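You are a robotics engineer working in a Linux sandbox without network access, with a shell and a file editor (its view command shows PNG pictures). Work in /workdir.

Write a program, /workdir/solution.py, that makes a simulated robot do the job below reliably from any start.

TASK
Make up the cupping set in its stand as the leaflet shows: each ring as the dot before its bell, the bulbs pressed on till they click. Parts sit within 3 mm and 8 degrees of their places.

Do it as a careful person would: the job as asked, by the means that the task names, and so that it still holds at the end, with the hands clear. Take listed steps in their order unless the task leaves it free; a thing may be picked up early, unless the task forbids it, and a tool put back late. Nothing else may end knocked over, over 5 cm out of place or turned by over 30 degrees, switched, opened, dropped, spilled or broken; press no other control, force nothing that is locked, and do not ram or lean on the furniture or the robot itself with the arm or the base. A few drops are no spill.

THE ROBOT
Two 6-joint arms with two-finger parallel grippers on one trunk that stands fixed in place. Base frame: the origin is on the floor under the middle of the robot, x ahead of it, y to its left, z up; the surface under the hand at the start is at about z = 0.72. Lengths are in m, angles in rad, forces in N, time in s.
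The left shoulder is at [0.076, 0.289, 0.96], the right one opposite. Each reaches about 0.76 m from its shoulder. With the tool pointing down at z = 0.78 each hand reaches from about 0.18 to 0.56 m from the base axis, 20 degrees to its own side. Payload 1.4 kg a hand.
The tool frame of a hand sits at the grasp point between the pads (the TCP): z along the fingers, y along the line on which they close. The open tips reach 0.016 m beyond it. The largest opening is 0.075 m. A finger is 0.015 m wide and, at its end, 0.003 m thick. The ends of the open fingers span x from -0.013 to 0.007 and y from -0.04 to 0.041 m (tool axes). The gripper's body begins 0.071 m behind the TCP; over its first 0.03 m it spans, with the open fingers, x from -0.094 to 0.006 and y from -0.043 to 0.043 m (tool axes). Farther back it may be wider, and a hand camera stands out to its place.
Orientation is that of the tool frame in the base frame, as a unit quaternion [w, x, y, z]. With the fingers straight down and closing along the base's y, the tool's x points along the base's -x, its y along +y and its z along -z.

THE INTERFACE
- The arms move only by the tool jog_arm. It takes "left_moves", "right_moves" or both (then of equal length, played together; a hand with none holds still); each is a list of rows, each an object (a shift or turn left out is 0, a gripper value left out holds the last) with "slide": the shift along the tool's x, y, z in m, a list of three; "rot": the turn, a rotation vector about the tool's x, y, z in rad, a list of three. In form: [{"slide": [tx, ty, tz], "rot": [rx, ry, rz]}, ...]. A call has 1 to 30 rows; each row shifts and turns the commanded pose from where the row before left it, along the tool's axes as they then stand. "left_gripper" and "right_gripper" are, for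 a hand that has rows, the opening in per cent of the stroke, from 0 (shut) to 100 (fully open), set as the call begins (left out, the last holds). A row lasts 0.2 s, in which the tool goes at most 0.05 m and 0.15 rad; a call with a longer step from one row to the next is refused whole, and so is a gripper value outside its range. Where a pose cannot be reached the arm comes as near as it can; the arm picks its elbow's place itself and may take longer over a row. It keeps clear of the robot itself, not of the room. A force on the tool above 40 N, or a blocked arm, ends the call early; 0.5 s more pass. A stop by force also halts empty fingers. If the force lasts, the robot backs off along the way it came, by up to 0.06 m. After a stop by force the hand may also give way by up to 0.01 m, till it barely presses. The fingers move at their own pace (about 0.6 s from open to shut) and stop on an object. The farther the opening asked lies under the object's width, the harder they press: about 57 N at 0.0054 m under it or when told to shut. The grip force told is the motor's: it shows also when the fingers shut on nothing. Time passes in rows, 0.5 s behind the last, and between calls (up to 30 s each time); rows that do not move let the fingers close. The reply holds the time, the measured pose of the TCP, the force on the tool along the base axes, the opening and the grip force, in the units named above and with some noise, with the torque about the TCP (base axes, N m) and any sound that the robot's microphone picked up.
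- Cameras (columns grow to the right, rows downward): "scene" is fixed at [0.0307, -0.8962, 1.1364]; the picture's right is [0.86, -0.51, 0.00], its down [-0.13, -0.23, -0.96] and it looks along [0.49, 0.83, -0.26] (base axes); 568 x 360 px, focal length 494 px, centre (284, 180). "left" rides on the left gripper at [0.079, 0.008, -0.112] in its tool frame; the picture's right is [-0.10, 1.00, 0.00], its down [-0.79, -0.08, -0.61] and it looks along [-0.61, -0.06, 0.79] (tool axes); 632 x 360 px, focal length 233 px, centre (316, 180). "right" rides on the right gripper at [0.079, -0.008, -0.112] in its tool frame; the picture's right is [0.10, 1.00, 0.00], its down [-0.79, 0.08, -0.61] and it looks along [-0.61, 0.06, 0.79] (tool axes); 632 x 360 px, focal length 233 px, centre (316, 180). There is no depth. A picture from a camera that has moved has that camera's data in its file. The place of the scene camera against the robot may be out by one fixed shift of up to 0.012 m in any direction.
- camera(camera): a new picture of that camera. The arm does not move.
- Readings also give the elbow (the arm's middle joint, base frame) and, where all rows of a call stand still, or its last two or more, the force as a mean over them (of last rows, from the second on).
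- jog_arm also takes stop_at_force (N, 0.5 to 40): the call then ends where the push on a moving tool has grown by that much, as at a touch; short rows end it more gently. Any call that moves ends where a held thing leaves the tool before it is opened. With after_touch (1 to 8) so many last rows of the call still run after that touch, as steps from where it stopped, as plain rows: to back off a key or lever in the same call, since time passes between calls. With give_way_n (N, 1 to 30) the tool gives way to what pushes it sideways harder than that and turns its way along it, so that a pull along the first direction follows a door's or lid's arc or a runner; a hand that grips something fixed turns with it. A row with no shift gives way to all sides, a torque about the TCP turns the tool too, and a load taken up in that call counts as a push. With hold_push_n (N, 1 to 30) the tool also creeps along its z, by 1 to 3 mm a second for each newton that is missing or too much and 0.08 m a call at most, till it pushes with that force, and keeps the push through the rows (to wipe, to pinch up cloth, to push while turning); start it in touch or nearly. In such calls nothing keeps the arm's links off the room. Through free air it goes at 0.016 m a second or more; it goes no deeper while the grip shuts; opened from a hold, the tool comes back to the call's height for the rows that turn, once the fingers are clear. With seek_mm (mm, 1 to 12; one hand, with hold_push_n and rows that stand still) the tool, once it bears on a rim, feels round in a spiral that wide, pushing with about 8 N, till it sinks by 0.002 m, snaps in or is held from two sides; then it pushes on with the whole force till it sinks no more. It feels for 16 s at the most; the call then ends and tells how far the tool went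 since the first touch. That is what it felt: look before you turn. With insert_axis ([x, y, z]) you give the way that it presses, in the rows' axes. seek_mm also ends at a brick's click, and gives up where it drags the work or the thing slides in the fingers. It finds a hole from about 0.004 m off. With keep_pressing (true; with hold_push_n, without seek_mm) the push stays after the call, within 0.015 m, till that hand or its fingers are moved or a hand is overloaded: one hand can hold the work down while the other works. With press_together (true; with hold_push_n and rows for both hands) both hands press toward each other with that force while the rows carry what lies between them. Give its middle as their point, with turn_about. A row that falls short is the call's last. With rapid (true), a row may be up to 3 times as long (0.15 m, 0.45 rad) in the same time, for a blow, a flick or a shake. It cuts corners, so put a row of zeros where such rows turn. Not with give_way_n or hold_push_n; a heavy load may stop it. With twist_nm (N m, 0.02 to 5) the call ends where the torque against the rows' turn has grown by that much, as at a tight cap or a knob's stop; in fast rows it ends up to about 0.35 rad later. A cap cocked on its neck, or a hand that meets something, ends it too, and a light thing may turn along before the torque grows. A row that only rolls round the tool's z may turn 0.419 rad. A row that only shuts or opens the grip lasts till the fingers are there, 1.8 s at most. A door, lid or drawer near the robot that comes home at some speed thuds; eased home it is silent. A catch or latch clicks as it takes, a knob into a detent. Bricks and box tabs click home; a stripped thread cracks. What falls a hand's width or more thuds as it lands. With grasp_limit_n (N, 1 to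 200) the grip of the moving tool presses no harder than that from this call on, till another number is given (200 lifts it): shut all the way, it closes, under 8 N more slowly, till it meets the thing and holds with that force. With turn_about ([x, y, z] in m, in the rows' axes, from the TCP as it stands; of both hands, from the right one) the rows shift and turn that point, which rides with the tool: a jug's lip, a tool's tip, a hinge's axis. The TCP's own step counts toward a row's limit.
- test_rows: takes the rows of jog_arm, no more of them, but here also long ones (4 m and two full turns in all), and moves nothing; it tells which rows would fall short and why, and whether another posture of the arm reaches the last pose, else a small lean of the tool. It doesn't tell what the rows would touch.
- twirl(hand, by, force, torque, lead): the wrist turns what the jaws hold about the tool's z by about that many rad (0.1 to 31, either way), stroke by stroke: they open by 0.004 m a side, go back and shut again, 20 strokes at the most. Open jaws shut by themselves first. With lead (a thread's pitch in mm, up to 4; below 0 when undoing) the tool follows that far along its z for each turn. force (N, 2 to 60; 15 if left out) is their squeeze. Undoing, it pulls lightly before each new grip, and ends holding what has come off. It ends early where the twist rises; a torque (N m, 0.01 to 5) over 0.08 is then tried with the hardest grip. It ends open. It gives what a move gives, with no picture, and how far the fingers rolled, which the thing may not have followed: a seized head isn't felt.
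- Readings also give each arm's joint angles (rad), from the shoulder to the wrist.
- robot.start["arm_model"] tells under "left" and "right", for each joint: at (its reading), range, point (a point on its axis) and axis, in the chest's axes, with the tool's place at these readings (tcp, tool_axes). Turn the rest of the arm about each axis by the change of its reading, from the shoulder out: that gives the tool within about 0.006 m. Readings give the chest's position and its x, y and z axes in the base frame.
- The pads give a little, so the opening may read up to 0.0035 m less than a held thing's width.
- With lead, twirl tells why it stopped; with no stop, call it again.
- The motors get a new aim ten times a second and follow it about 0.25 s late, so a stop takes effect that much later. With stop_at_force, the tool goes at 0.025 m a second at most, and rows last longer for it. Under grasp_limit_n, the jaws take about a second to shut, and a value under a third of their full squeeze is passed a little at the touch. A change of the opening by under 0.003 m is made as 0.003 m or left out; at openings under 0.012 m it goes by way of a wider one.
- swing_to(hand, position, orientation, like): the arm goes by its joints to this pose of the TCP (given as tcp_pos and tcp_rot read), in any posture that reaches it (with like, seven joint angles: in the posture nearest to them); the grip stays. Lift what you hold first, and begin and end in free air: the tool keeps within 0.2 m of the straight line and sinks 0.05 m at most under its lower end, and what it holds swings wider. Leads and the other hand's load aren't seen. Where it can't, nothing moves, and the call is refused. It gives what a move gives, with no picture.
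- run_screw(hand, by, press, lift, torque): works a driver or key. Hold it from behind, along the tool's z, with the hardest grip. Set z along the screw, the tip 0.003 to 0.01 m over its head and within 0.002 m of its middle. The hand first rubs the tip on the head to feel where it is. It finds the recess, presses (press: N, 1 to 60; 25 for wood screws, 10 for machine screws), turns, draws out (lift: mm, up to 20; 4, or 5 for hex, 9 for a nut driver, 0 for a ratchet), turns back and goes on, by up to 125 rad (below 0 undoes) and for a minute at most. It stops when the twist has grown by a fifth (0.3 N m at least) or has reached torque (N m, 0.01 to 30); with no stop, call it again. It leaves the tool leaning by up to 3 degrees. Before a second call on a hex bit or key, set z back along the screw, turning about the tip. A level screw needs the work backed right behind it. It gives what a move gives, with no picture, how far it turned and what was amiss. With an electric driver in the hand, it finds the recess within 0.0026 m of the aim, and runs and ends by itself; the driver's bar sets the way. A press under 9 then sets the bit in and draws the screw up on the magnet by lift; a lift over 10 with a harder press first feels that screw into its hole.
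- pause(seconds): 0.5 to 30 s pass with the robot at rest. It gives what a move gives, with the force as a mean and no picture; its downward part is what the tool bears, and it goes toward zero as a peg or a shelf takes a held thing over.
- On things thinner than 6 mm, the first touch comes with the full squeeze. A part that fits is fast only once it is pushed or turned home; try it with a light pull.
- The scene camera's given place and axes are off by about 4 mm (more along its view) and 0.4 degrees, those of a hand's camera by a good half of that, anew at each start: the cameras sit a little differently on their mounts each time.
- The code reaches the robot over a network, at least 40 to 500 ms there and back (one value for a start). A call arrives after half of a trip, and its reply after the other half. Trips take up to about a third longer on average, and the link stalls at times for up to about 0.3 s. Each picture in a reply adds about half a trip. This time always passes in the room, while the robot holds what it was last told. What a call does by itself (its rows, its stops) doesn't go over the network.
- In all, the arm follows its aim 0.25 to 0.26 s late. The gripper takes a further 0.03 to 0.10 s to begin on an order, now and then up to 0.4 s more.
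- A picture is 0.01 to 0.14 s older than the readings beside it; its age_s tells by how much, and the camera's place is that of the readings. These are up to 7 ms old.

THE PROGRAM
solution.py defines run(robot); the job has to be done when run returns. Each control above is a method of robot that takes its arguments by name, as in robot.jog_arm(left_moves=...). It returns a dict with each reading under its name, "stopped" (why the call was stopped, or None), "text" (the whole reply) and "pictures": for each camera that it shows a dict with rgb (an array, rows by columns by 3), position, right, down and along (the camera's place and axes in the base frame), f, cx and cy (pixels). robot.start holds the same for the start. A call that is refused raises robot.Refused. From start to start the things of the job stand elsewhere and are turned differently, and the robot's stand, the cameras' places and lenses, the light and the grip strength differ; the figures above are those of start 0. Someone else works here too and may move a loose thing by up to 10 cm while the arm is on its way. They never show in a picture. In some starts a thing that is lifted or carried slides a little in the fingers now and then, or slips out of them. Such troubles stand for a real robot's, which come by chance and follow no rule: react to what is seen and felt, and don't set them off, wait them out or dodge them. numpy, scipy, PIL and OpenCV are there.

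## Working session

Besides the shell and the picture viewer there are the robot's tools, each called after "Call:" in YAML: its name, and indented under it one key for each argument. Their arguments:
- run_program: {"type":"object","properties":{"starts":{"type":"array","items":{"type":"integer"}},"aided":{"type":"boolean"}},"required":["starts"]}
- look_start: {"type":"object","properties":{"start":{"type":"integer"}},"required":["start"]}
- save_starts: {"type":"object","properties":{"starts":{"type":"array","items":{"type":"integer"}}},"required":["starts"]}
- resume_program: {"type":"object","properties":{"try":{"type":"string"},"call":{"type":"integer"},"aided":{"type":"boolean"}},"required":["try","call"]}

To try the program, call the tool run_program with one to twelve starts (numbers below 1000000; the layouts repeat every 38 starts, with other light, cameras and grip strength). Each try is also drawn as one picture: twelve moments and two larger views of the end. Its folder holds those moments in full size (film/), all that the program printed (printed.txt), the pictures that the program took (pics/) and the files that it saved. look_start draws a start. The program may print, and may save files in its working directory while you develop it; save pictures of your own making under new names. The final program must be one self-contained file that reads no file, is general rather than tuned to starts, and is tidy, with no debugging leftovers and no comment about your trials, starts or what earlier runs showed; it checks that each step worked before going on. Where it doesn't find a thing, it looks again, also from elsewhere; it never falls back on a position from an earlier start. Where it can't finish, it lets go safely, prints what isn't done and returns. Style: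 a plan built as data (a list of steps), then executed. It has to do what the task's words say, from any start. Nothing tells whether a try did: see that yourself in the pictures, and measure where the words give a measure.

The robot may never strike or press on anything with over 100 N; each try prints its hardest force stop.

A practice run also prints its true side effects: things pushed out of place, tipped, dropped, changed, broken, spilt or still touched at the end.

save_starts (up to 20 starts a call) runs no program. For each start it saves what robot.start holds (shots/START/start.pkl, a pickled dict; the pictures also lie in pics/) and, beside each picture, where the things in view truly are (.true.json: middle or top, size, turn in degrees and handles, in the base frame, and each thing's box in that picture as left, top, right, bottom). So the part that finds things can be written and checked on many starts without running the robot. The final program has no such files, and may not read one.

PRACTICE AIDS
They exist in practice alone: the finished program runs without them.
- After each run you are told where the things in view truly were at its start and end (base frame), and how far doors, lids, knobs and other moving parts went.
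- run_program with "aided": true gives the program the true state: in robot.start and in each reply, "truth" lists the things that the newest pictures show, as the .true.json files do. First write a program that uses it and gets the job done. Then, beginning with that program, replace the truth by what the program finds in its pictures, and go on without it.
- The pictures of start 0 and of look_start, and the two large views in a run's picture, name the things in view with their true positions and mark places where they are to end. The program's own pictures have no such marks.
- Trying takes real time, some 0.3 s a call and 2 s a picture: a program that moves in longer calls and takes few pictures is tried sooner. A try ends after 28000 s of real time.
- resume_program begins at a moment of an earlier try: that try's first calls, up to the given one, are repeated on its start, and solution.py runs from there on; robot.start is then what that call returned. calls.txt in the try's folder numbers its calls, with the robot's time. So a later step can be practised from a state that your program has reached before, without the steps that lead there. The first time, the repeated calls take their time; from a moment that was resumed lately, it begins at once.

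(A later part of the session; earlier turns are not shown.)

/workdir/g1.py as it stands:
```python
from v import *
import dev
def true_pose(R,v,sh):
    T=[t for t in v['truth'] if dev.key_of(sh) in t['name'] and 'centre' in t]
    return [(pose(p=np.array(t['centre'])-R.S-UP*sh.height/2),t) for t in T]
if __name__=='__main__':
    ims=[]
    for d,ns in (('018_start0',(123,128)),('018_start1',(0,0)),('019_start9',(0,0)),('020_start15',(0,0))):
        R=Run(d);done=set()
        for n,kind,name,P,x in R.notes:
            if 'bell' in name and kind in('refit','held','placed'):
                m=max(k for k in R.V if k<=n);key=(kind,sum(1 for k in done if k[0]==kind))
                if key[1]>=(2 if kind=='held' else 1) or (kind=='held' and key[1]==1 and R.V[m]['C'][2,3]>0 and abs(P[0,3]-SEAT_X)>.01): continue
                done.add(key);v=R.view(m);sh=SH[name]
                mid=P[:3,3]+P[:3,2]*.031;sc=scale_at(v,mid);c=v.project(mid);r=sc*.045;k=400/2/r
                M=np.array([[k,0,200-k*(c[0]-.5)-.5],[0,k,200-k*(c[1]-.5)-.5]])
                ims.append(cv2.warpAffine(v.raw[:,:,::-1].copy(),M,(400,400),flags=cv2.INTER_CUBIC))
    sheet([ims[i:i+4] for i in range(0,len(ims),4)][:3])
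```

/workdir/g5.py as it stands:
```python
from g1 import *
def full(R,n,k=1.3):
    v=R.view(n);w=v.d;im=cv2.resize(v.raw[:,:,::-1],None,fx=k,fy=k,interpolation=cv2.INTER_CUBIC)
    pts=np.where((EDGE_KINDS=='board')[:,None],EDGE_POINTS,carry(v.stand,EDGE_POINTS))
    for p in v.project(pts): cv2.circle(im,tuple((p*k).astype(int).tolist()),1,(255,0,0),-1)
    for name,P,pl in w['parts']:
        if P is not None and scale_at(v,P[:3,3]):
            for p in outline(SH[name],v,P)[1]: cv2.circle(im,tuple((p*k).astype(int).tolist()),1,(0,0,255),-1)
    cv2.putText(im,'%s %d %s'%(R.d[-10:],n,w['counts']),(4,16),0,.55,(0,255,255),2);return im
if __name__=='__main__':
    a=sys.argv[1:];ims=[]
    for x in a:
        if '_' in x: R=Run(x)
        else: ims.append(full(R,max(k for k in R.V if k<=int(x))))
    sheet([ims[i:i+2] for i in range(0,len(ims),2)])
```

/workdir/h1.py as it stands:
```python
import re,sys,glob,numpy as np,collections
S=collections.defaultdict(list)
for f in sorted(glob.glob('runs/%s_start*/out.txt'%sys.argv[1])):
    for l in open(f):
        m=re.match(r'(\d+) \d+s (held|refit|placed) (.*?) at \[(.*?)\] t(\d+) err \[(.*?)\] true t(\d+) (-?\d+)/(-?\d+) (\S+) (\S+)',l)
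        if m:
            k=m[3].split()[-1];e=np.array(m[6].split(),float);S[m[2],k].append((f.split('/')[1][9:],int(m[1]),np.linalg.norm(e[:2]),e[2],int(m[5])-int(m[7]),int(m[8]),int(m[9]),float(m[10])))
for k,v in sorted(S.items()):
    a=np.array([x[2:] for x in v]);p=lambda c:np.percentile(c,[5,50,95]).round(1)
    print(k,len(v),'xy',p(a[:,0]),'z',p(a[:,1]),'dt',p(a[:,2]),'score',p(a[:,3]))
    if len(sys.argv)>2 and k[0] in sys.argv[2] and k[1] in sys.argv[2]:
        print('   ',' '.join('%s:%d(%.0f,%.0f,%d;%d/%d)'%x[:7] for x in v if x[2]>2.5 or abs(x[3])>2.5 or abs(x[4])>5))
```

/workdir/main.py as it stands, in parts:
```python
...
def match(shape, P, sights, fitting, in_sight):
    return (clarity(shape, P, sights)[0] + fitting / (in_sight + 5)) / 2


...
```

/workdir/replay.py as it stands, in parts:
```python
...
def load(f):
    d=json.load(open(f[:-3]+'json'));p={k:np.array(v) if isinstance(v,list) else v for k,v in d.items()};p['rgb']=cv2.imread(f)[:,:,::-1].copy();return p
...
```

Call:
run_program:
  starts: [2,4,13,16,24,35,18,31]
  aided: true

```text
start 2: the program ran to its end; ended at 1577 s after 888 calls; force stops 0; side effects: none; picture: runs/025_start2/film.png
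truly, at the start (base frame, m): tiny cupping bell middle [0.513, 0.208, 0.759], turned -69.0 degrees; size ring middle [0.432, 0.237, 0.733], turned -40.0 degrees; small cupping bell middle [0.697, 0.1, 0.759], turned -71.0 degrees; size ring middle [0.366, -0.07, 0.725], turned 7.0 degrees; medium cupping bell middle [0.684, -0.028, 0.759], turned -80.0 degrees; size ring middle [0.367, -0.224, 0.725], turned 57.0 degrees; large cupping bell middle [0.528, -0.16, 0.759], turned -90.0 degrees; size ring middle [0.366, 0.011, 0.725], turned -70.0 degrees; glide oil bottle middle [0.605, -0.168, 0.771], turned 27.0 degrees; jade mushroom middle [0.608, 0.237, 0.753], turned 117.0 degrees; suction bulb middle [0.345, 0.186, 0.736], turned -147.0 degrees; suction bulb middle [0.431, 0.351, 0.736], turned 81.0 degrees; suction bulb middle [0.452, -0.105, 0.751], turned -90.0 degrees; suction bulb middle [0.391, -0.214, 0.736], turned 17.0 degrees; purple face towel middle [0.5, 0.476, 0.743], its own corners [[0.428, 0.554, 0.728], [0.422, 0.397, 0.739], [0.564, 0.405, 0.753], [0.516, 0.532, 0.763]], 29% lying open; white towel dish middle [0.5, 0.475, 0.74], turned -90.0 degrees
truly, at the end (base frame, m): tiny cupping bell middle [0.534, 0.148, 0.775], turned -77.0 degrees; size ring middle [0.534, 0.147, 0.788], turned 50.0 degrees; small cupping bell middle [0.533, 0.087, 0.775], turned -45.0 degrees; size ring middle [0.533, 0.087, 0.788], turned 61.0 degrees; medium cupping bell middle [0.534, 0.018, 0.775], turned -78.0 degrees; size ring middle [0.534, 0.018, 0.789], turned 58.0 degrees; large cupping bell middle [0.535, -0.058, 0.775], turned -76.0 degrees; size ring middle [0.534, -0.058, 0.789], turned 20.0 degrees; glide oil bottle middle [0.602, 0.109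, 0.779], turned 49.0 degrees; jade mushroom middle [0.601, -0.021, 0.761], turned 94.0 degrees; suction bulb middle [0.534, 0.018, 0.818], turned 124.0 degrees; suction bulb middle [0.534, 0.148, 0.818], turned 132.0 degrees; suction bulb middle [0.535, -0.058, 0.818], turned -89.0 degrees; suction bulb middle [0.533, 0.087, 0.818], turned 46.0 degrees; orange toner plug middle [0.442, -0.412, 0.726], turned 90.0 degrees; red toner plug middle [0.442, -0.369, 0.726], turned 90.0 degrees

start 4: the program ran to its end; ended at 1401 s after 872 calls; force stops 0; side effects: none; picture: runs/025_start4/film.png
truly, at the start (base frame, m): tiny cupping bell middle [0.518, 0.208, 0.734], turned 14.0 degrees; size ring middle [0.366, 0.011, 0.725], turned -109.0 degrees; small cupping bell middle [0.709, 0.107, 0.759], turned 180.0 degrees; size ring middle [0.356, -0.273, 0.725], turned 11.0 degrees; medium cupping bell middle [0.657, -0.284, 0.759], turned 98.0 degrees; size ring middle [0.403, -0.336, 0.73], turned 71.0 degrees; large cupping bell middle [0.528, -0.31, 0.759], turned -90.0 degrees; size ring middle [0.354, -0.169, 0.725], turned 160.0 degrees; glide oil bottle middle [0.697, -0.19, 0.771], turned 135.0 degrees; jade mushroom middle [0.684, -0.062, 0.753], turned 117.0 degrees; suction bulb middle [0.334, 0.159, 0.736], turned 178.0 degrees; suction bulb middle [0.36, 0.072, 0.736], turned 180.0 degrees; suction bulb middle [0.47, -0.168, 0.744], turned 63.0 degrees; suction bulb middle [0.452, -0.325, 0.751], turned -90.0 degrees; purple face towel middle [0.5, 0.326, 0.743], its own corners [[0.428, 0.404, 0.728], [0.422, 0.247, 0.739], [0.564, 0.255, 0.753], [0.516, 0.382, 0.763]], 29% lying open; white towel dish middle [0.5, 0.325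, 0.74], turned -90.0 degrees
truly, at the end (base frame, m): tiny cupping bell middle [0.537, -0.002, 0.775], turned 171.0 degrees; size ring middle [0.537, -0.002, 0.788], turned -96.0 degrees; small cupping bell middle [0.538, -0.064, 0.775], turned -180.0 degrees; size ring middle [0.539, -0.064, 0.788], turned 146.0 degrees; medium cupping bell middle [0.537, -0.131, 0.775], turned 113.0 degrees; size ring middle [0.537, -0.131, 0.789], turned -160.0 degrees; large cupping bell middle [0.537, -0.206, 0.775], turned -75.0 degrees; size ring middle [0.537, -0.206, 0.789], turned -125.0 degrees; glide oil bottle middle [0.603, -0.04, 0.779], turned 149.0 degrees; jade mushroom middle [0.604, -0.171, 0.761], turned 110.0 degrees; suction bulb middle [0.537, -0.002, 0.818], turned 137.0 degrees; suction bulb middle [0.538, -0.064, 0.818], turned 142.0 degrees; suction bulb middle [0.537, -0.131, 0.818], turned 51.0 degrees; suction bulb middle [0.537, -0.206, 0.818], turned -60.0 degrees; yellow toner plug middle [0.442, -0.434, 0.726], turned 90.0 degrees; purple toner plug middle [0.442, -0.477, 0.726], turned 90.0 degrees

start 13: the program ran to its end; ended at 1859 s after 1074 calls; force stops 0; side effects: none; picture: runs/025_start13/film.png
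truly, at the start (base frame, m): tiny cupping bell middle [0.533, 0.254, 0.734], turned -179.0 degrees; size ring middle [0.365, 0.088, 0.725], turned -35.0 degrees; small cupping bell middle [0.675, 0.107, 0.759], turned -107.0 degrees; size ring middle [0.326, -0.086, 0.725], turned -135.0 degrees; medium cupping bell middle [0.691, -0.234, 0.759], turned 118.0 degrees; size ring middle [0.358, -0.181, 0.725], turned -48.0 degrees; large cupping bell middle [0.528, -0.26, 0.759], turned -90.0 degrees; size ring middle [0.363, -0.034, 0.725], turned -73.0 degrees; glide oil bottle middle [0.708, -0.078, 0.771], turned -87.0 degrees; jade mushroom middle [0.703, -0.018, 0.753], turned -78.0 degrees; suction bulb middle [0.349, 0.035, 0.736], turned 176.0 degrees; suction bulb middle [0.344, 0.229, 0.736], turned 118.0 degrees; suction bulb middle [0.452, -0.205, 0.751], turned -90.0 degrees; suction bulb middle [0.496, -0.341, 0.736], turned -70.0 degrees; purple face towel middle [0.5, 0.376, 0.743], its own corners [[0.428, 0.454, 0.728], [0.422, 0.297, 0.739], [0.564, 0.305, 0.753], [0.516, 0.432, 0.763]], 29% lying open; white towel dish middle [0.5, 0.375, 0.74], turned -90.0 degrees
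truly, at the end (base frame, m): tiny cupping bell middle [0.532, 0.047, 0.775], turned -24.0 degrees; size ring middle [0.532, 0.047, 0.788], turned -175.0 degrees; small cupping bell middle [0.532, -0.014, 0.775], turned -103.0 degrees; size ring middle [0.532, -0.014, 0.788], turned -20.0 degrees; medium cupping bell middle [0.533, -0.081, 0.775], turned 133.0 degrees; size ring middle [0.533, -0.081, 0.789], turned 67.0 degrees; large cupping bell middle [0.533, -0.157, 0.775], turned -81.0 degrees; size ring middle [0.534, -0.157, 0.789], turned 175.0 degrees; glide oil bottle middle [0.6, 0.009, 0.779], turned -80.0 degrees; jade mushroom middle [0.6, -0.121, 0.761], turned -53.0 degrees; suction bulb middle [0.532, 0.047, 0.818], turned 172.0 degrees; suction bulb middle [0.532, -0.014, 0.818], turned 88.0 degrees; suction bulb middle [0.533, -0.157, 0.818], turned -67.0 degrees; suction bulb middle [0.533, -0.081, 0.818], turned -110.0 degrees; purple toner plug middle [0.442, -0.427, 0.726], turned 90.0 degrees; yellow toner plug middle [0.442, -0.384, 0.726], turned 90.0 degrees
setback: stopped in row 5 (left hand): the held thing left the tool; the commanded pose is now the measured one
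setback: the mushroom doesn't go in
setback: the bulb doesn't go in

start 16: the program ran to its end; ended at 1280 s after 539 calls; force stops 0; side effects: none; picture: runs/025_start16/film.png
truly, at the start (base frame, m): tiny cupping bell middle [0.487, 0.214, 0.733], turned -9.0 degrees; size ring middle [0.377, 0.179, 0.725], turned -2.0 degrees; small cupping bell middle [0.703, -0.025, 0.759], turned 108.0 degrees; size ring middle [0.329, -0.183, 0.725], turned 169.0 degrees; medium cupping bell middle [0.699, -0.257, 0.759], turned -1.0 degrees; size ring middle [0.413, -0.328, 0.733], turned -9.0 degrees; large cupping bell middle [0.528, -0.31, 0.759], turned -90.0 degrees; size ring middle [0.368, -0.101, 0.725], turned -41.0 degrees; glide oil bottle middle [0.705, -0.319, 0.771], turned 128.0 degrees; jade mushroom middle [0.645, 0.092, 0.753], turned 42.0 degrees; suction bulb middle [0.504, 0.089, 0.744], turned -179.0 degrees; suction bulb middle [0.442, 0.002, 0.744], turned 164.0 degrees; suction bulb middle [0.452, -0.255, 0.751], turned -90.0 degrees; suction bulb middle [0.485, -0.389, 0.739], turned -101.0 degrees; purple face towel middle [0.5, 0.326, 0.743], its own corners [[0.428, 0.404, 0.728], [0.422, 0.247, 0.739], [0.564, 0.255, 0.753], [0.516, 0.382, 0.763]], 29% lying open; white towel dish middle [0.5, 0.325, 0.74], turned -90.0 degrees
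truly, at the end (base frame, m): tiny cupping bell middle [0.613, 0.333, 0.734], turned 140.0 degrees; small cupping bell middle [0.534, -0.063, 0.775], turned 83.0 degrees; size ring middle [0.329, -0.183, 0.725], turned 169.0 degrees; medium cupping bell middle [0.536, -0.132, 0.775], turned 6.0 degrees; size ring middle [0.413, -0.328, 0.733], turned -9.0 degrees; large cupping bell middle [0.537, -0.206, 0.775], turned -112.0 degrees; size ring middle [0.368, -0.101, 0.725], turned -41.0 degrees; glide oil bottle middle [0.6, -0.04, 0.779], turned 150.0 degrees; jade mushroom middle [0.602, -0.17, 0.761], turned -18.0 degrees; suction bulb middle [0.503, 0.095, 0.744], turned 131.0 degrees; suction bulb middle [0.443, 0.008, 0.744], turned 114.0 degrees; suction bulb middle [0.452, -0.255, 0.751], turned -90.0 degrees; suction bulb middle [0.485, -0.389, 0.739], turned -101.0 degrees; yellow toner plug middle [0.442, -0.434, 0.726], turned 89.0 degrees; purple toner plug middle [0.442, -0.477, 0.726], turned 90.0 degrees; red toner plug middle [0.442, -0.519, 0.726], turned 90.0 degrees
setback: the small bell has been moved
setback: stopped in row 7 (left hand): the held thing left the tool; the commanded pose is now the measured one
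setback: the tiny bell can't be reached
setback: the tiny bell can't be reached
setback: the tiny bell can't be reached
setback: the tiny bell can't be reached
setback: the tiny bell can't be reached
setback: the tiny bell can't be reached
setback: the tiny bell can't be reached
setback: the tiny bell can't be reached
setback: the tiny bell can't be reached
not done: put the tiny bell in its seat
not done: put the yellow ring on the tiny bell
not done: put the green ring on the small bell
not done: put the blue ring on the medium bell
not done: put the purple ring on the large bell
not done: put a bulb on the tiny bell
not done: put a bulb on the small bell
not done: put a bulb on the medium bell
not done: put a bulb on the large bell
not done: press the bulb on the tiny bell till it clicks
not done: press the bulb on the small bell till it clicks
not done: press the bulb on the medium bell till it clicks
not done: press the bulb on the large bell till it clicks

start 24: the program ran to its end; ended at 1270 s after 746 calls; force stops 0; side effects: none; picture: runs/025_start24/film.png
truly, at the start (base frame, m): tiny cupping bell middle [0.515, 0.405, 0.734], turned -16.0 degrees; size ring middle [0.43, 0.199, 0.733], turned -132.0 degrees; small cupping bell middle [0.693, 0.142, 0.759], turned 59.0 degrees; size ring middle [0.412, 0.058, 0.733], turned 87.0 degrees; medium cupping bell middle [0.605, -0.11, 0.759], turned -90.0 degrees; size ring middle [0.329, 0.109, 0.725], turned -8.0 degrees; large cupping bell middle [0.528, -0.11, 0.759], turned -90.0 degrees; size ring middle [0.362, 0.036, 0.725], turned -179.0 degrees; glide oil bottle middle [0.703, -0.128, 0.771], turned 16.0 degrees; jade mushroom middle [0.7, 0.044, 0.753], turned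 76.0 degrees; suction bulb middle [0.363, 0.19, 0.736], turned 18.0 degrees; suction bulb middle [0.361, 0.351, 0.736], turned 112.0 degrees; suction bulb middle [0.452, -0.055, 0.751], turned -90.0 degrees; suction bulb middle [0.455, -0.204, 0.736], turned -114.0 degrees; green toner plug middle [0.442, -0.447, 0.726], turned 90.0 degrees; blue toner plug middle [0.442, -0.404, 0.726], turned 90.0 degrees
truly, at the end (base frame, m): tiny cupping bell middle [0.537, 0.198, 0.775], turned -134.0 degrees; size ring middle [0.537, 0.198, 0.788], turned -148.0 degrees; small cupping bell middle [0.536, 0.138, 0.775], turned 86.0 degrees; size ring middle [0.536, 0.138, 0.788], turned 3.0 degrees; medium cupping bell middle [0.536, 0.07, 0.775], turned -61.0 degrees; size ring middle [0.536, 0.07, 0.789], turned -118.0 degrees; large cupping bell middle [0.534, -0.005, 0.775], turned -75.0 degrees; size ring middle [0.534, -0.005, 0.789], turned 166.0 degrees; glide oil bottle middle [0.603, 0.16, 0.779], turned 39.0 degrees; jade mushroom middle [0.602, 0.03, 0.761], turned 70.0 degrees; suction bulb middle [0.537, 0.198, 0.818], turned 104.0 degrees; suction bulb middle [0.536, 0.138, 0.818], turned 161.0 degrees; suction bulb middle [0.536, 0.07, 0.818], turned -76.0 degrees; suction bulb middle [0.534, -0.005, 0.818], turned -99.0 degrees; blue toner plug middle [0.442, -0.404, 0.726], turned 90.0 degrees; green toner plug middle [0.442, -0.447, 0.726], turned 90.0 degrees
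setback: the yellow ring has been moved

start 35: the program ran to its end; ended at 1578 s after 1118 calls; force stops 0; side effects: none; picture: runs/025_start35/film.png
truly, at the start (base frame, m): tiny cupping bell middle [0.462, 0.258, 0.733], turned 148.0 degrees; size ring middle [0.428, 0.212, 0.725], turned 95.0 degrees; small cupping bell middle [0.627, 0.051, 0.759], turned 80.0 degrees; size ring middle [0.368, -0.083, 0.733], turned -87.0 degrees; medium cupping bell middle [0.652, -0.239, 0.759], turned 0.0 degrees; size ring middle [0.262, -0.289, 0.725], turned 113.0 degrees; large cupping bell middle [0.478, -0.26, 0.759], turned -90.0 degrees; size ring middle [0.298, -0.118, 0.725], turned 39.0 degrees; glide oil bottle middle [0.642, -0.018, 0.771], turned -18.0 degrees; jade mushroom middle [0.651, -0.139, 0.753], turned -151.0 degrees; suction bulb middle [0.331, 0.238, 0.736], turned 34.0 degrees; suction bulb middle [0.272, 0.116, 0.736], turned -38.0 degrees; suction bulb middle [0.402, -0.205, 0.751], turned -90.0 degrees; suction bulb middle [0.468, -0.357, 0.736], turned -152.0 degrees; yellow toner plug middle [0.392, -0.384, 0.726], turned 90.0 degrees; cupping stand middle [0.51, -0.06, 0.74], turned -90.0 degrees
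truly, at the end (base frame, m): tiny cupping bell middle [0.486, 0.047, 0.775], turned 0.0 degrees; size ring middle [0.486, 0.047, 0.788], turned 20.0 degrees; small cupping bell middle [0.487, -0.013, 0.775], turned 78.0 degrees; size ring middle [0.487, -0.013, 0.788], turned 140.0 degrees; medium cupping bell middle [0.486, -0.082, 0.775], turned 8.0 degrees; size ring middle [0.486, -0.082, 0.789], turned -13.0 degrees; large cupping bell middle [0.486, -0.157, 0.775], turned -85.0 degrees; size ring middle [0.486, -0.156, 0.789], turned -23.0 degrees; glide oil bottle middle [0.552, 0.009, 0.779], turned -10.0 degrees; jade mushroom middle [0.552, -0.121, 0.761], turned -144.0 degrees; suction bulb middle [0.486, 0.047, 0.818], turned 84.0 degrees; suction bulb middle [0.486, -0.157, 0.818], turned -118.0 degrees; suction bulb middle [0.486, -0.082, 0.818], turned -82.0 degrees; suction bulb middle [0.487, -0.013, 0.818], turned -82.0 degrees; purple toner plug middle [0.392, -0.427, 0.726], turned 90.0 degrees; yellow toner plug middle [0.392, -0.384, 0.726], turned 90.0 degrees
setback: the bulb doesn't go in
setback: the bulb doesn't go in

start 18: the program ran to its end; ended at 1205 s after 700 calls; force stops 0; side effects: none; picture: runs/025_start18/film.png
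truly, at the start (base frame, m): tiny cupping bell middle [0.461, -0.033, 0.76], turned 83.0 degrees; size ring middle [0.416, 0.019, 0.733], turned 139.0 degrees; small cupping bell middle [0.677, 0.1, 0.759], turned -42.0 degrees; size ring middle [0.352, -0.169, 0.725], turned -89.0 degrees; medium cupping bell middle [0.605, -0.26, 0.759], turned -90.0 degrees; size ring middle [0.378, -0.101, 0.725], turned -172.0 degrees; large cupping bell middle [0.528, -0.26, 0.759], turned -90.0 degrees; size ring middle [0.321, -0.233, 0.725], turned 16.0 degrees; glide oil bottle middle [0.663, -0.267, 0.771], turned 83.0 degrees; jade mushroom middle [0.669, -0.061, 0.753], turned 60.0 degrees; suction bulb middle [0.353, -0.024, 0.736], turned -67.0 degrees; suction bulb middle [0.35, 0.132, 0.736], turned -42.0 degrees; suction bulb middle [0.452, -0.205, 0.751], turned -90.0 degrees; suction bulb middle [0.452, -0.275, 0.751], turned -90.0 degrees; cupping stand middle [0.56, -0.06, 0.74], turned -90.0 degrees; yellow toner plug middle [0.442, -0.384, 0.726], turned 90.0 degrees
truly, at the end (base frame, m): tiny cupping bell middle [0.534, 0.046, 0.775], turned 83.0 degrees; size ring middle [0.534, 0.046, 0.788], turned 144.0 degrees; small cupping bell middle [0.534, -0.013, 0.775], turned -28.0 degrees; size ring middle [0.534, -0.014, 0.788], turned 160.0 degrees; medium cupping bell middle [0.535, -0.082, 0.775], turned -67.0 degrees; size ring middle [0.535, -0.082, 0.789], turned 68.0 degrees; large cupping bell middle [0.536, -0.156, 0.775], turned -74.0 degrees; size ring middle [0.536, -0.156, 0.789], turned 114.0 degrees; glide oil bottle middle [0.599, 0.01, 0.779], turned 113.0 degrees; jade mushroom middle [0.601, -0.12, 0.761], turned 53.0 degrees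; suction bulb middle [0.534, -0.013, 0.818], turned -149.0 degrees; suction bulb middle [0.534, 0.046, 0.818], turned 80.0 degrees; suction bulb middle [0.535, -0.082, 0.818], turned -82.0 degrees; suction bulb middle [0.536, -0.156, 0.818], turned -73.0 degrees; purple toner plug middle [0.442, -0.427, 0.726], turned 90.0 degrees; yellow toner plug middle [0.442, -0.384, 0.726], turned 90.0 degrees

start 31: the program ran to its end; ended at 1730 s after 874 calls; force stops 0; side effects: none; picture: runs/025_start31/film.png
truly, at the start (base frame, m): tiny cupping bell middle [0.542, 0.23, 0.759], turned -116.0 degrees; size ring middle [0.355, 0.341, 0.725], turned 84.0 degrees; small cupping bell middle [0.602, 0.214, 0.759], turned -164.0 degrees; size ring middle [0.337, -0.09, 0.725], turned 63.0 degrees; medium cupping bell middle [0.675, 0.003, 0.759], turned 0.0 degrees; size ring middle [0.347, -0.228, 0.725], turned 84.0 degrees; large cupping bell middle [0.568, -0.221, 0.757], turned -79.0 degrees; size ring middle [0.445, 0.067, 0.733], turned -90.0 degrees; glide oil bottle middle [0.641, -0.159, 0.771], turned 148.0 degrees; jade mushroom middle [0.669, 0.152, 0.753], turned -140.0 degrees; suction bulb middle [0.341, 0.259, 0.736], turned 177.0 degrees; suction bulb middle [0.331, 0.131, 0.736], turned 172.0 degrees; suction bulb middle [0.508, -0.253, 0.736], turned -52.0 degrees; suction bulb middle [0.486, -0.154, 0.744], turned -75.0 degrees; yellow toner plug middle [0.442, -0.284, 0.726], turned 90.0 degrees; purple toner plug middle [0.442, -0.327, 0.726], turned 90.0 degrees
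truly, at the end (base frame, m): tiny cupping bell middle [0.535, 0.148, 0.775], turned -124.0 degrees; size ring middle [0.535, 0.148, 0.788], turned -50.0 degrees; small cupping bell middle [0.536, 0.087, 0.775], turned -156.0 degrees; size ring middle [0.536, 0.087, 0.788], turned 93.0 degrees; medium cupping bell middle [0.534, 0.019, 0.775], turned 46.0 degrees; size ring middle [0.533, 0.019, 0.789], turned 84.0 degrees; large cupping bell middle [0.534, -0.055, 0.775], turned -38.0 degrees; size ring middle [0.534, -0.056, 0.789], turned -96.0 degrees; glide oil bottle middle [0.601, 0.11, 0.779], turned 171.0 degrees; jade mushroom middle [0.601, -0.02, 0.761], turned -117.0 degrees; suction bulb middle [0.536, 0.087, 0.818], turned 129.0 degrees; suction bulb middle [0.534, 0.019, 0.818], turned 152.0 degrees; suction bulb middle [0.534, -0.055, 0.818], turned -135.0 degrees; suction bulb middle [0.535, 0.148, 0.818], turned -88.0 degrees; orange toner plug middle [0.442, -0.412, 0.726], turned 90.0 degrees; blue toner plug middle [0.442, -0.454, 0.726], turned 90.0 degrees
```

```bash
cd /workdir && cat > s1.py <<'E'
import re,sys,glob
for f in sorted(glob.glob('runs/%s/out.txt'%(sys.argv[1] if '_' in sys.argv[1] else sys.argv[1]+'_start*'))):
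    o=[];cur=None;clicks=0
    for l in open(f):
        w=l.split()
        if len(w)<3: continue
        if w[2]=='=====':
            m=re.match(r'(\d+) \d+s ===== (.*?) (left|right) grip (\d+) (\d+)/\S+ (\d+)/\S+ to \[(.*?)\] cost (\S+)',l);x=float(m[7].split()[0])
            cur=[m[1],('' if x in(-22,44) else '>')+m[2][:3],m[3][0]+m[5]+','+m[6],m[8],0,0];o.append(cur)
        elif w[2]=='bears' and cur: cur[4]+=1
        elif w[2]=='press' and cur: cur[5]=w[3]
        elif w[2]=='SETBACK': o.append('!%s %s!'%(w[0],' '.join(w[3:])[:60]))
        elif 'Traceback' in l: o.append('CRASH')
        elif w[2]=='END': o.append(l.strip())
        clicks+='snap' in l
    al=len(sys.argv)>2
    print(f.split('/')[1][9:],'clicks',clicks,' '.join(x if isinstance(x,str) else ('P%s'%x[5] if x[5] else '%s:%s(%s %s)x%d'%tuple(x[:5])) for x in o if al or isinstance(x,str) or x[5] or x[4]!=1 or x[1][0]=='>'))
E
python s1.py 025; python h1.py 025
```

```text
13 clicks 4 30:>tin(l0,0 0.4)x0 !45 stopped in row 5 (left hand): the held thing left the tool; ! 73:>tin(l9,9 0.5)x1 146:mus(r55,55 3.8)x6 !241 the mushroom doesn't go in! 463:yel(l10,10 2.4)x2 509:blu(r5,5 3.0)x3 596:gre(r15,15 3.4)x4 693:bul(l25,50 1.2)x13 !830 the bulb doesn't go in! 937:bul(r48,25 1.9)x3 P17 P14 P17 P17 1074 1859s END cpu 284
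16 clicks 0 30:>mus(l40,40 1.2)x1 59:>sma(r55,55 4.0)x0 !62 the small bell has been moved! 266:>tin(l7,7 1.2)x0 !282 stopped in row 7 (left hand): the held thing left the tool; ! !312 the tiny bell can't be reached! !340 the tiny bell can't be reached! !368 the tiny bell can't be reached! !396 the tiny bell can't be reached! !424 the tiny bell can't be reached! !452 the tiny bell can't be reached! !480 the tiny bell can't be reached! !508 the tiny bell can't be reached! !536 the tiny bell can't be reached! 539 1280s END cpu 284
18 clicks 4 257:yel(l20,20 2.7)x2 298:blu(r5,5 3.0)x2 337:pur(r0,0 3.1)x4 398:gre(r20,20 3.6)x5 526:bul(r29,45 1.2)x2 567:bul(l40,35 1.5)x2 P20 P14 P17 P17 700 1205s END cpu 158
2 clicks 4 30:>sma(l45,45 3.2)x1 57:>med(r50,50 3.0)x1 310:yel(l0,0 1.8)x6 389:gre(l10,10 2.9)x3 441:pur(r5,5 3.3)x2 530:bul(r20,20 0.5)x3 614:bul(l34,40 1.4)x5 683:bul(r27,60 2.0)x9 P14 P23 P17 P17 888 1577s END cpu 196
24 clicks 4 30:>tin(l6,9 0.6)x1 59:>sma(l45,45 2.0)x1 309:yel(l0,0 1.7)x0 311:yel(l18,10 1.5)x0 !313 the yellow ring has been moved! 340:yel(l0,0 1.8)x3 484:bul(l20,20 0.5)x2 597:bul(r25,65 2.3)x5 P14 P17 P14 P14 746 1270s END cpu 230
31 clicks 4 30:>med(r55,55 4.1)x1 102:mus(l55,55 2.5)x5 389:gre(l20,20 3.1)x7 481:pur(r20,20 4.2)x8 684:bul(r40,35 2.3)x2 725:>bul(r17,17 0.5)x1 P17 P17 P17 P17 874 1730s END cpu 193
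35 clicks 4 31:>tin(l2,2 0.6)x1 335:gre(r5,5 2.6)x4 425:pur(r0,0 2.9)x2 495:bul(l6,70 2.4)x2 533:bul(r21,75 2.8)x13 !677 the bulb doesn't go in! 724:bul(r17,75 3.1)x2 765:bul(r21,75 3.2)x13 !905 the bulb doesn't go in! 951:>bul(r20,2 1.0)x1 982:bul(r29,45 1.2)x3 P17 P14 P14 P17 1118 1578s END cpu 179
4 clicks 4 30:>mus(r50,50 2.2)x1 59:>tin(l7,11 0.8)x1 136:mus(r25,25 0.6)x0 359:blu(r24,5 2.8)x4 426:pur(r0,0 3.1)x7 521:yel(l25,25 3.3)x2 654:>bul(r24,21 1.1)x1 684:bul(r30,45 1.2)x8 P20 P17 P14 P17 872 1401s END cpu 178
('held', 'bell') 159 xy [0.4 1.1 3.3] z [-2.2 -0.1  1.3] dt [-4.  0.  3.] score [0. 0. 0.]
('held', 'bottle') 32 xy [0.3 1.  3.1] z [-0.9  0.1  1.8] dt [-1.  0.  1.] score [0. 0. 0.]
('held', 'bulb') 213 xy [0.3 1.  2.5] z [-1.   0.3  1.2] dt [-6.  -2.   3.4] score [0. 0. 0.]
('held', 'mushroom') 55 xy [0.4 2.  7.3] z [-2.5  0.   0.6] dt [-1.   0.   0.3] score [0. 0. 0.]
('held', 'ring') 164 xy [0.2 0.8 1.7] z [-0.5  0.3  1.3] dt [-2.  0.  1.] score [0. 0. 0.]
('placed', 'bell') 102 xy [0.1 0.6 1.8] z [-0.6 -0.1  1. ] dt [0. 1. 1.] score [47.  59.  71.9]
('placed', 'bottle') 29 xy [0.3 0.6 2.2] z [-1.2 -0.5  0.3] dt [0. 0. 1.] score [34.6 58.  75.6]
('placed', 'bulb') 115 xy [0.2 0.6 1.2] z [0.1 0.9 1.5] dt [0. 1. 2.] score [73.7 80.  84. ]
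('placed', 'mushroom') 29 xy [0.1 0.7 1.9] z [-0.9  0.   0.5] dt [0. 3. 4.] score [45.4 60.  67. ]
('placed', 'ring') 68 xy [0.1 0.6 1.3] z [-0.2  0.9  2.2] dt [-1.  0.  1.] score [53.1 66.  77.9]
('refit', 'bell') 123 xy [0.3 0.8 2.5] z [-0.2  0.   1.1] dt [-1.   0.   3.9] score [43.1 53.  60.9]
('refit', 'bottle') 24 xy [0.3 0.7 2.6] z [ 0. -0. -0.] dt [0. 0. 0.] score [46.3 60.  67. ]
('refit', 'bulb') 102 xy [0.2 0.8 1.8] z [-0.4  0.5  0.9] dt [-2.  0.  2.] score [63.1 82.  89. ]
('refit', 'mushroom') 34 xy [0.3 1.  3.8] z [-0. -0.  0.] dt [0. 0. 0.] score [56.2 69.  79.4]
('refit', 'ring') 85 xy [0.2 0.7 1.4] z [0. 0. 0.] dt [0. 0. 0.] score [67.2 79.  86.8]
```

```bash
cd /workdir && awk '$1>=30 && $1<=100' runs/025_start13/out.txt | grep -v "stock [^t]\|stand n" | cut -c1-170; echo; awk '$1>=266 && $1<=312' runs/025_start16/out.txt | grep -v "stock [^t]\|stand n\|placed"| cut -c1-170; cat h6.py
```

```text
30 86s   stock tiny bell at [-26.9 314.4  13.9] t105 err [ 0.1  0.4 -0.1] true t104 0.54
30 86s ===== tiny bell left grip 15 0/-16 0/17 to [-175.2  203.2] cost 0.4 cpu 56
33 126s refit tiny bell at [-29.1 313.9  16.3] t110 err [-2.1 -0.1  2.3] true t104 59/100 0.64 1.0 
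36 133s refit tiny bell at [-28.8 313.9  13.7] t105 err [-1.8 -0.1 -0.3] true t104 48/100 0.50 1.0 
39 136s refit tiny bell at [-27.6 312.4  13.6] t104 err [-0.6 -1.6 -0.4] true t104 45/100 0.38 0.9 
41 138s at [-0.2  0.5 -0.3]
42 140s shut 0.0284 0.03 32.2 [-14.2   0.1   0.8] [55.3  0.2 15.2]
43 140s held tiny bell at [-27.9 311.8  13.5] t104 err [-0.9 -1.2 -0.5] true t102 0/0 0.39 0.6 hand [15.7  0.1  9. ] [55.3  0.2 15.2]
44 143s   call stopped in row 5 (left hand): the held thing left the tool; the commanded pose is now the measured one
45 144s SETBACK stopped in row 5 (left hand): the held thing left the tool; the commanded pose is now the measured one
73 221s   stock tiny bell at [-29.7 301.9  13.7] t104 err [ 0.3 -0.1 -0.3] true t104 0.57
73 221s ===== tiny bell left grip 15 9/-15 9/-32 to [-14.8 183.6] cost 0.5 cpu 107
76 262s refit tiny bell at [-31.  302.2  15.7] t109 err [-1.   0.2  1.7] true t104 56/100 0.64 1.0 
79 269s refit tiny bell at [-30.2 300.6  13.9] t104 err [-0.2 -1.4 -0.1] true t104 56/100 0.62 1.0 
82 271s refit tiny bell at [-30.1 300.3  13.9] t104 err [-0.1 -1.7 -0.1] true t104 57/100 0.52 1.0 
84 273s at [-0.3 -0.1 -0.6]
85 276s shut 0.0284 0.03 31.9 [-15.   -0.3   2.4] [57.1  0.2  5. ]
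86 276s held tiny bell at [-29.8 300.2  13.3] t104 err [ 0.2 -0.8  0.3] true t103 0/0 0.53 0.6 hand [15.9  0.1  5.1] [57.1  0.2  5. ]
88 278s held tiny bell at [-35.1 301.4  43.5] t103 err [-0.1 -0.6  0.5] true t103 0/0 0.52 0.6 hand [15.9  0.1  5.1] [57.1  0.2  5. ]
90 284s held tiny bell at [-41.2 202.9  52.9] t103 err [ 0.8 -0.1 -0.1] true t103 0/0 0.61 0.6 hand [15.9  0.1  5.1] [57.1  0.2  5. ]
93 286s held tiny bell at [-40.7 200.3  32.2] t104 err [1.3 0.3 0.2] true t103 0/0 0.63 0.6 hand [15.9  0.1  5.1] [57.1  0.2  5. ]
97 291s   bears [-0.3  0.2  0.7]

266 513s ===== tiny bell left grip 15 7/7 7/14 to [-178.6  222.1] cost 1.2 cpu 129
268 525s refit tiny bell at [-73.9 324.5  13.9] t103 err [-0.9  0.5  0.9] true t100 52/100 0.51 1.0 
271 532s refit tiny bell at [-73.7 324.3  13.9] t103 err [-0.7  0.3  0.9] true t100 52/100 0.54 1.0 
274 534s refit tiny bell at [-74.1 323.9  14. ] t102 err [-1.1 -0.1  1. ] true t100 50/100 0.38 1.0 
276 536s at [-0.   0.3  0.5]
277 538s shut 0.0286 0.03 31.8 [-14.3  -0.   -1.1] [55.4  0.1 14.8]
278 538s held tiny bell at [-74.4 323.5  13.9] t102 err [-1.4 -0.5  0.9] true t100 0/0 0.38 0.6 hand [15.6  0.   7. ] [55.4  0.1 14.8]
280 540s held tiny bell at [-77.6 323.9  44.1] t103 err [-0.6 -1.1  1.1] true t100 0/0 0.51 0.6 hand [15.6  0.   7. ] [55.4  0.1 14.8]
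281 543s   call stopped in row 7 (left hand): the held thing left the tool; the commanded pose is now the measured one
282 544s SETBACK stopped in row 7 (left hand): the held thing left the tool; the commanded pose is now the measured one
312 616s   stock tiny bell at [-20.8 353.   13.9] t101 err [52.2 29.   0.9] true t100 0.22
312 616s SETBACK the tiny bell can't be reached
from v import *
R=Run(sys.argv[1]);np.set_printoptions(precision=0)
for n in map(int,sys.argv[2:]):
    c=R.calls[n-1]
    if c[0]!='jog_arm': print(n,c[0]);continue
    h='left' if 'left_moves' in c[1] else 'right';s=SIDES[h];rows=c[1][h+'_moves']
    q=np.array(c[2][h+'_joint angles'])[[0,1,3,4,5,6]];q=(q-np.array([0,0,1,1,1,0])*np.pi/2)*(-s,1,1,1,s,s)
    print(n,h,'%.0fs'%c[2]['time'],len(rows),'rows',np.sum([r['slide'] for r in rows],0)*1000,'q',q/DEG,'tcp',np.array(c[2][h+'_tcp_pos'])*1000,'F',np.array(c[2][h+'_contact_force']),'M',np.array(c[2][h+'_wrist_torque'])*10,'w %.1f'%(c[2][h+'_width']*1000))
print(LOW/DEG,HIGH/DEG)
```

```bash
cd /workdir && cat > tr.py <<'E'
# tr.py RUN name [a b]: true track of a thing
import pickle,sys,numpy as np
c,V,N,S=pickle.load(open('/workdir/runs/%s/log.pkl'%sys.argv[1],'rb'));last=None
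a,b=map(int,sys.argv[3:5]) if len(sys.argv)>3 else (0,9999)
for v in V:
    T=[(tuple(((t['centre']-S-(0,0,.72))*1000).round().astype(int).tolist()),t.get('tilt'),t.get('yaw')) for t in v['truth'] if sys.argv[2] in t['name'] and 'centre' in t]
    if T and T!=last and a<=v['n']<=b: print(v['n'],*T,end=' | ');last=T
print()
E
python tr.py 025_start16 tiny; python h6.py 025_start16 279 281 282 283 284 285; grep "tiny bell" runs/025_start16/out.txt | grep "stock\|LOST" | cut -c1-100; rm -f tmp/a.png; python g5.py 025_start16 280 302 305 311
```

```text
3 ((-73, 324, 13), 100, -9.0) | 280 ((-77, 325, 43), 100, -9.0) | 288 ((53, 443, 14), 104, 140.0) | 
279 left 540s 5 rows [  1.  -3. -36.] q [ -19.   44.    4.  -46.    2. -113.] tcp [471. 202. 768.] F [ 1. -1. -2.] M [ 0. -0. -0.] w 28.6
281 left 543s 30 rows [-20. -90. -59.] q [ -20.   36.   -1.  -34.    1. -105.] tcp [464. 206. 838.] F [ 0. -0.  1.] M [0. 0. 0.] w 0.0
282 swing_to
283 left 546s 5 rows [0 0 0] q [ -20.   36.   -1.  -33.    1. -105.] tcp [464. 206. 838.] F [-0.  0.  1.] M [-0. -0. -0.] w 0.0
284 left 547s 3 rows [0 0 0] q [ -19.   36.   -1.  -33.    1. -105.] tcp [464. 206. 838.] F [ 0. -0.  0.] M [-0. -0.  0.] w 47.5
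285 left 548s 4 rows [  1.  -2. -35.] q [ -20.   34.   -5.  -27.    1. -105.] tcp [462. 206. 871.] F [-1.  1. -2.] M [ 0. -0. -0.] w 47.5
[-143.  -88.  -88. -178.  -88. -118.] [143. 118.  85.  -2.  88. 118.]
30 79s   stock tiny bell at [-73.5 324.6  13.9] t101 err [-0.5  0.6  0.9] true t100 0.52
90 240s   stock tiny bell at [-72.1 325.   13.9] t98 err [0.9 1.  0.9] true t100 0.51
312 616s   stock tiny bell at [-20.8 353.   13.9] t101 err [52.2 29.   0.9] true t100 0.22
340 692s   stock tiny bell at [-17.3 353.7  14. ] t100 err [-70.3 -89.3  -0. ] true t104 0.26
368 773s   stock tiny bell at [-14.4 354.   14. ] t100 err [-67.4 -89.    0. ] true t104 0.26
396 850s   stock tiny bell at [-14.5 354.2  14. ] t100 err [-67.5 -88.8  -0. ] true t104 0.25
424 930s   stock tiny bell at [-14.8 354.6  14. ] t101 err [-67.8 -88.4  -0. ] true t104 0.24
452 1012s   stock tiny bell at [-13.9 355.   13.9] t102 err [-66.9 -88.   -0.1] true t104 0.25
480 1093s   stock tiny bell at [-13.7 355.2  13.9] t101 err [-66.7 -87.8  -0.1] true t104 0.24
508 1175s   stock tiny bell at [-26.6 353.3  14. ] t100 err [-79.6 -89.7   0. ] true t104 0.25
536 1255s   stock tiny bell at [-21.5 353.6  13.9] t102 err [-74.5 -89.4  -0.1] true t104 0.25
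```

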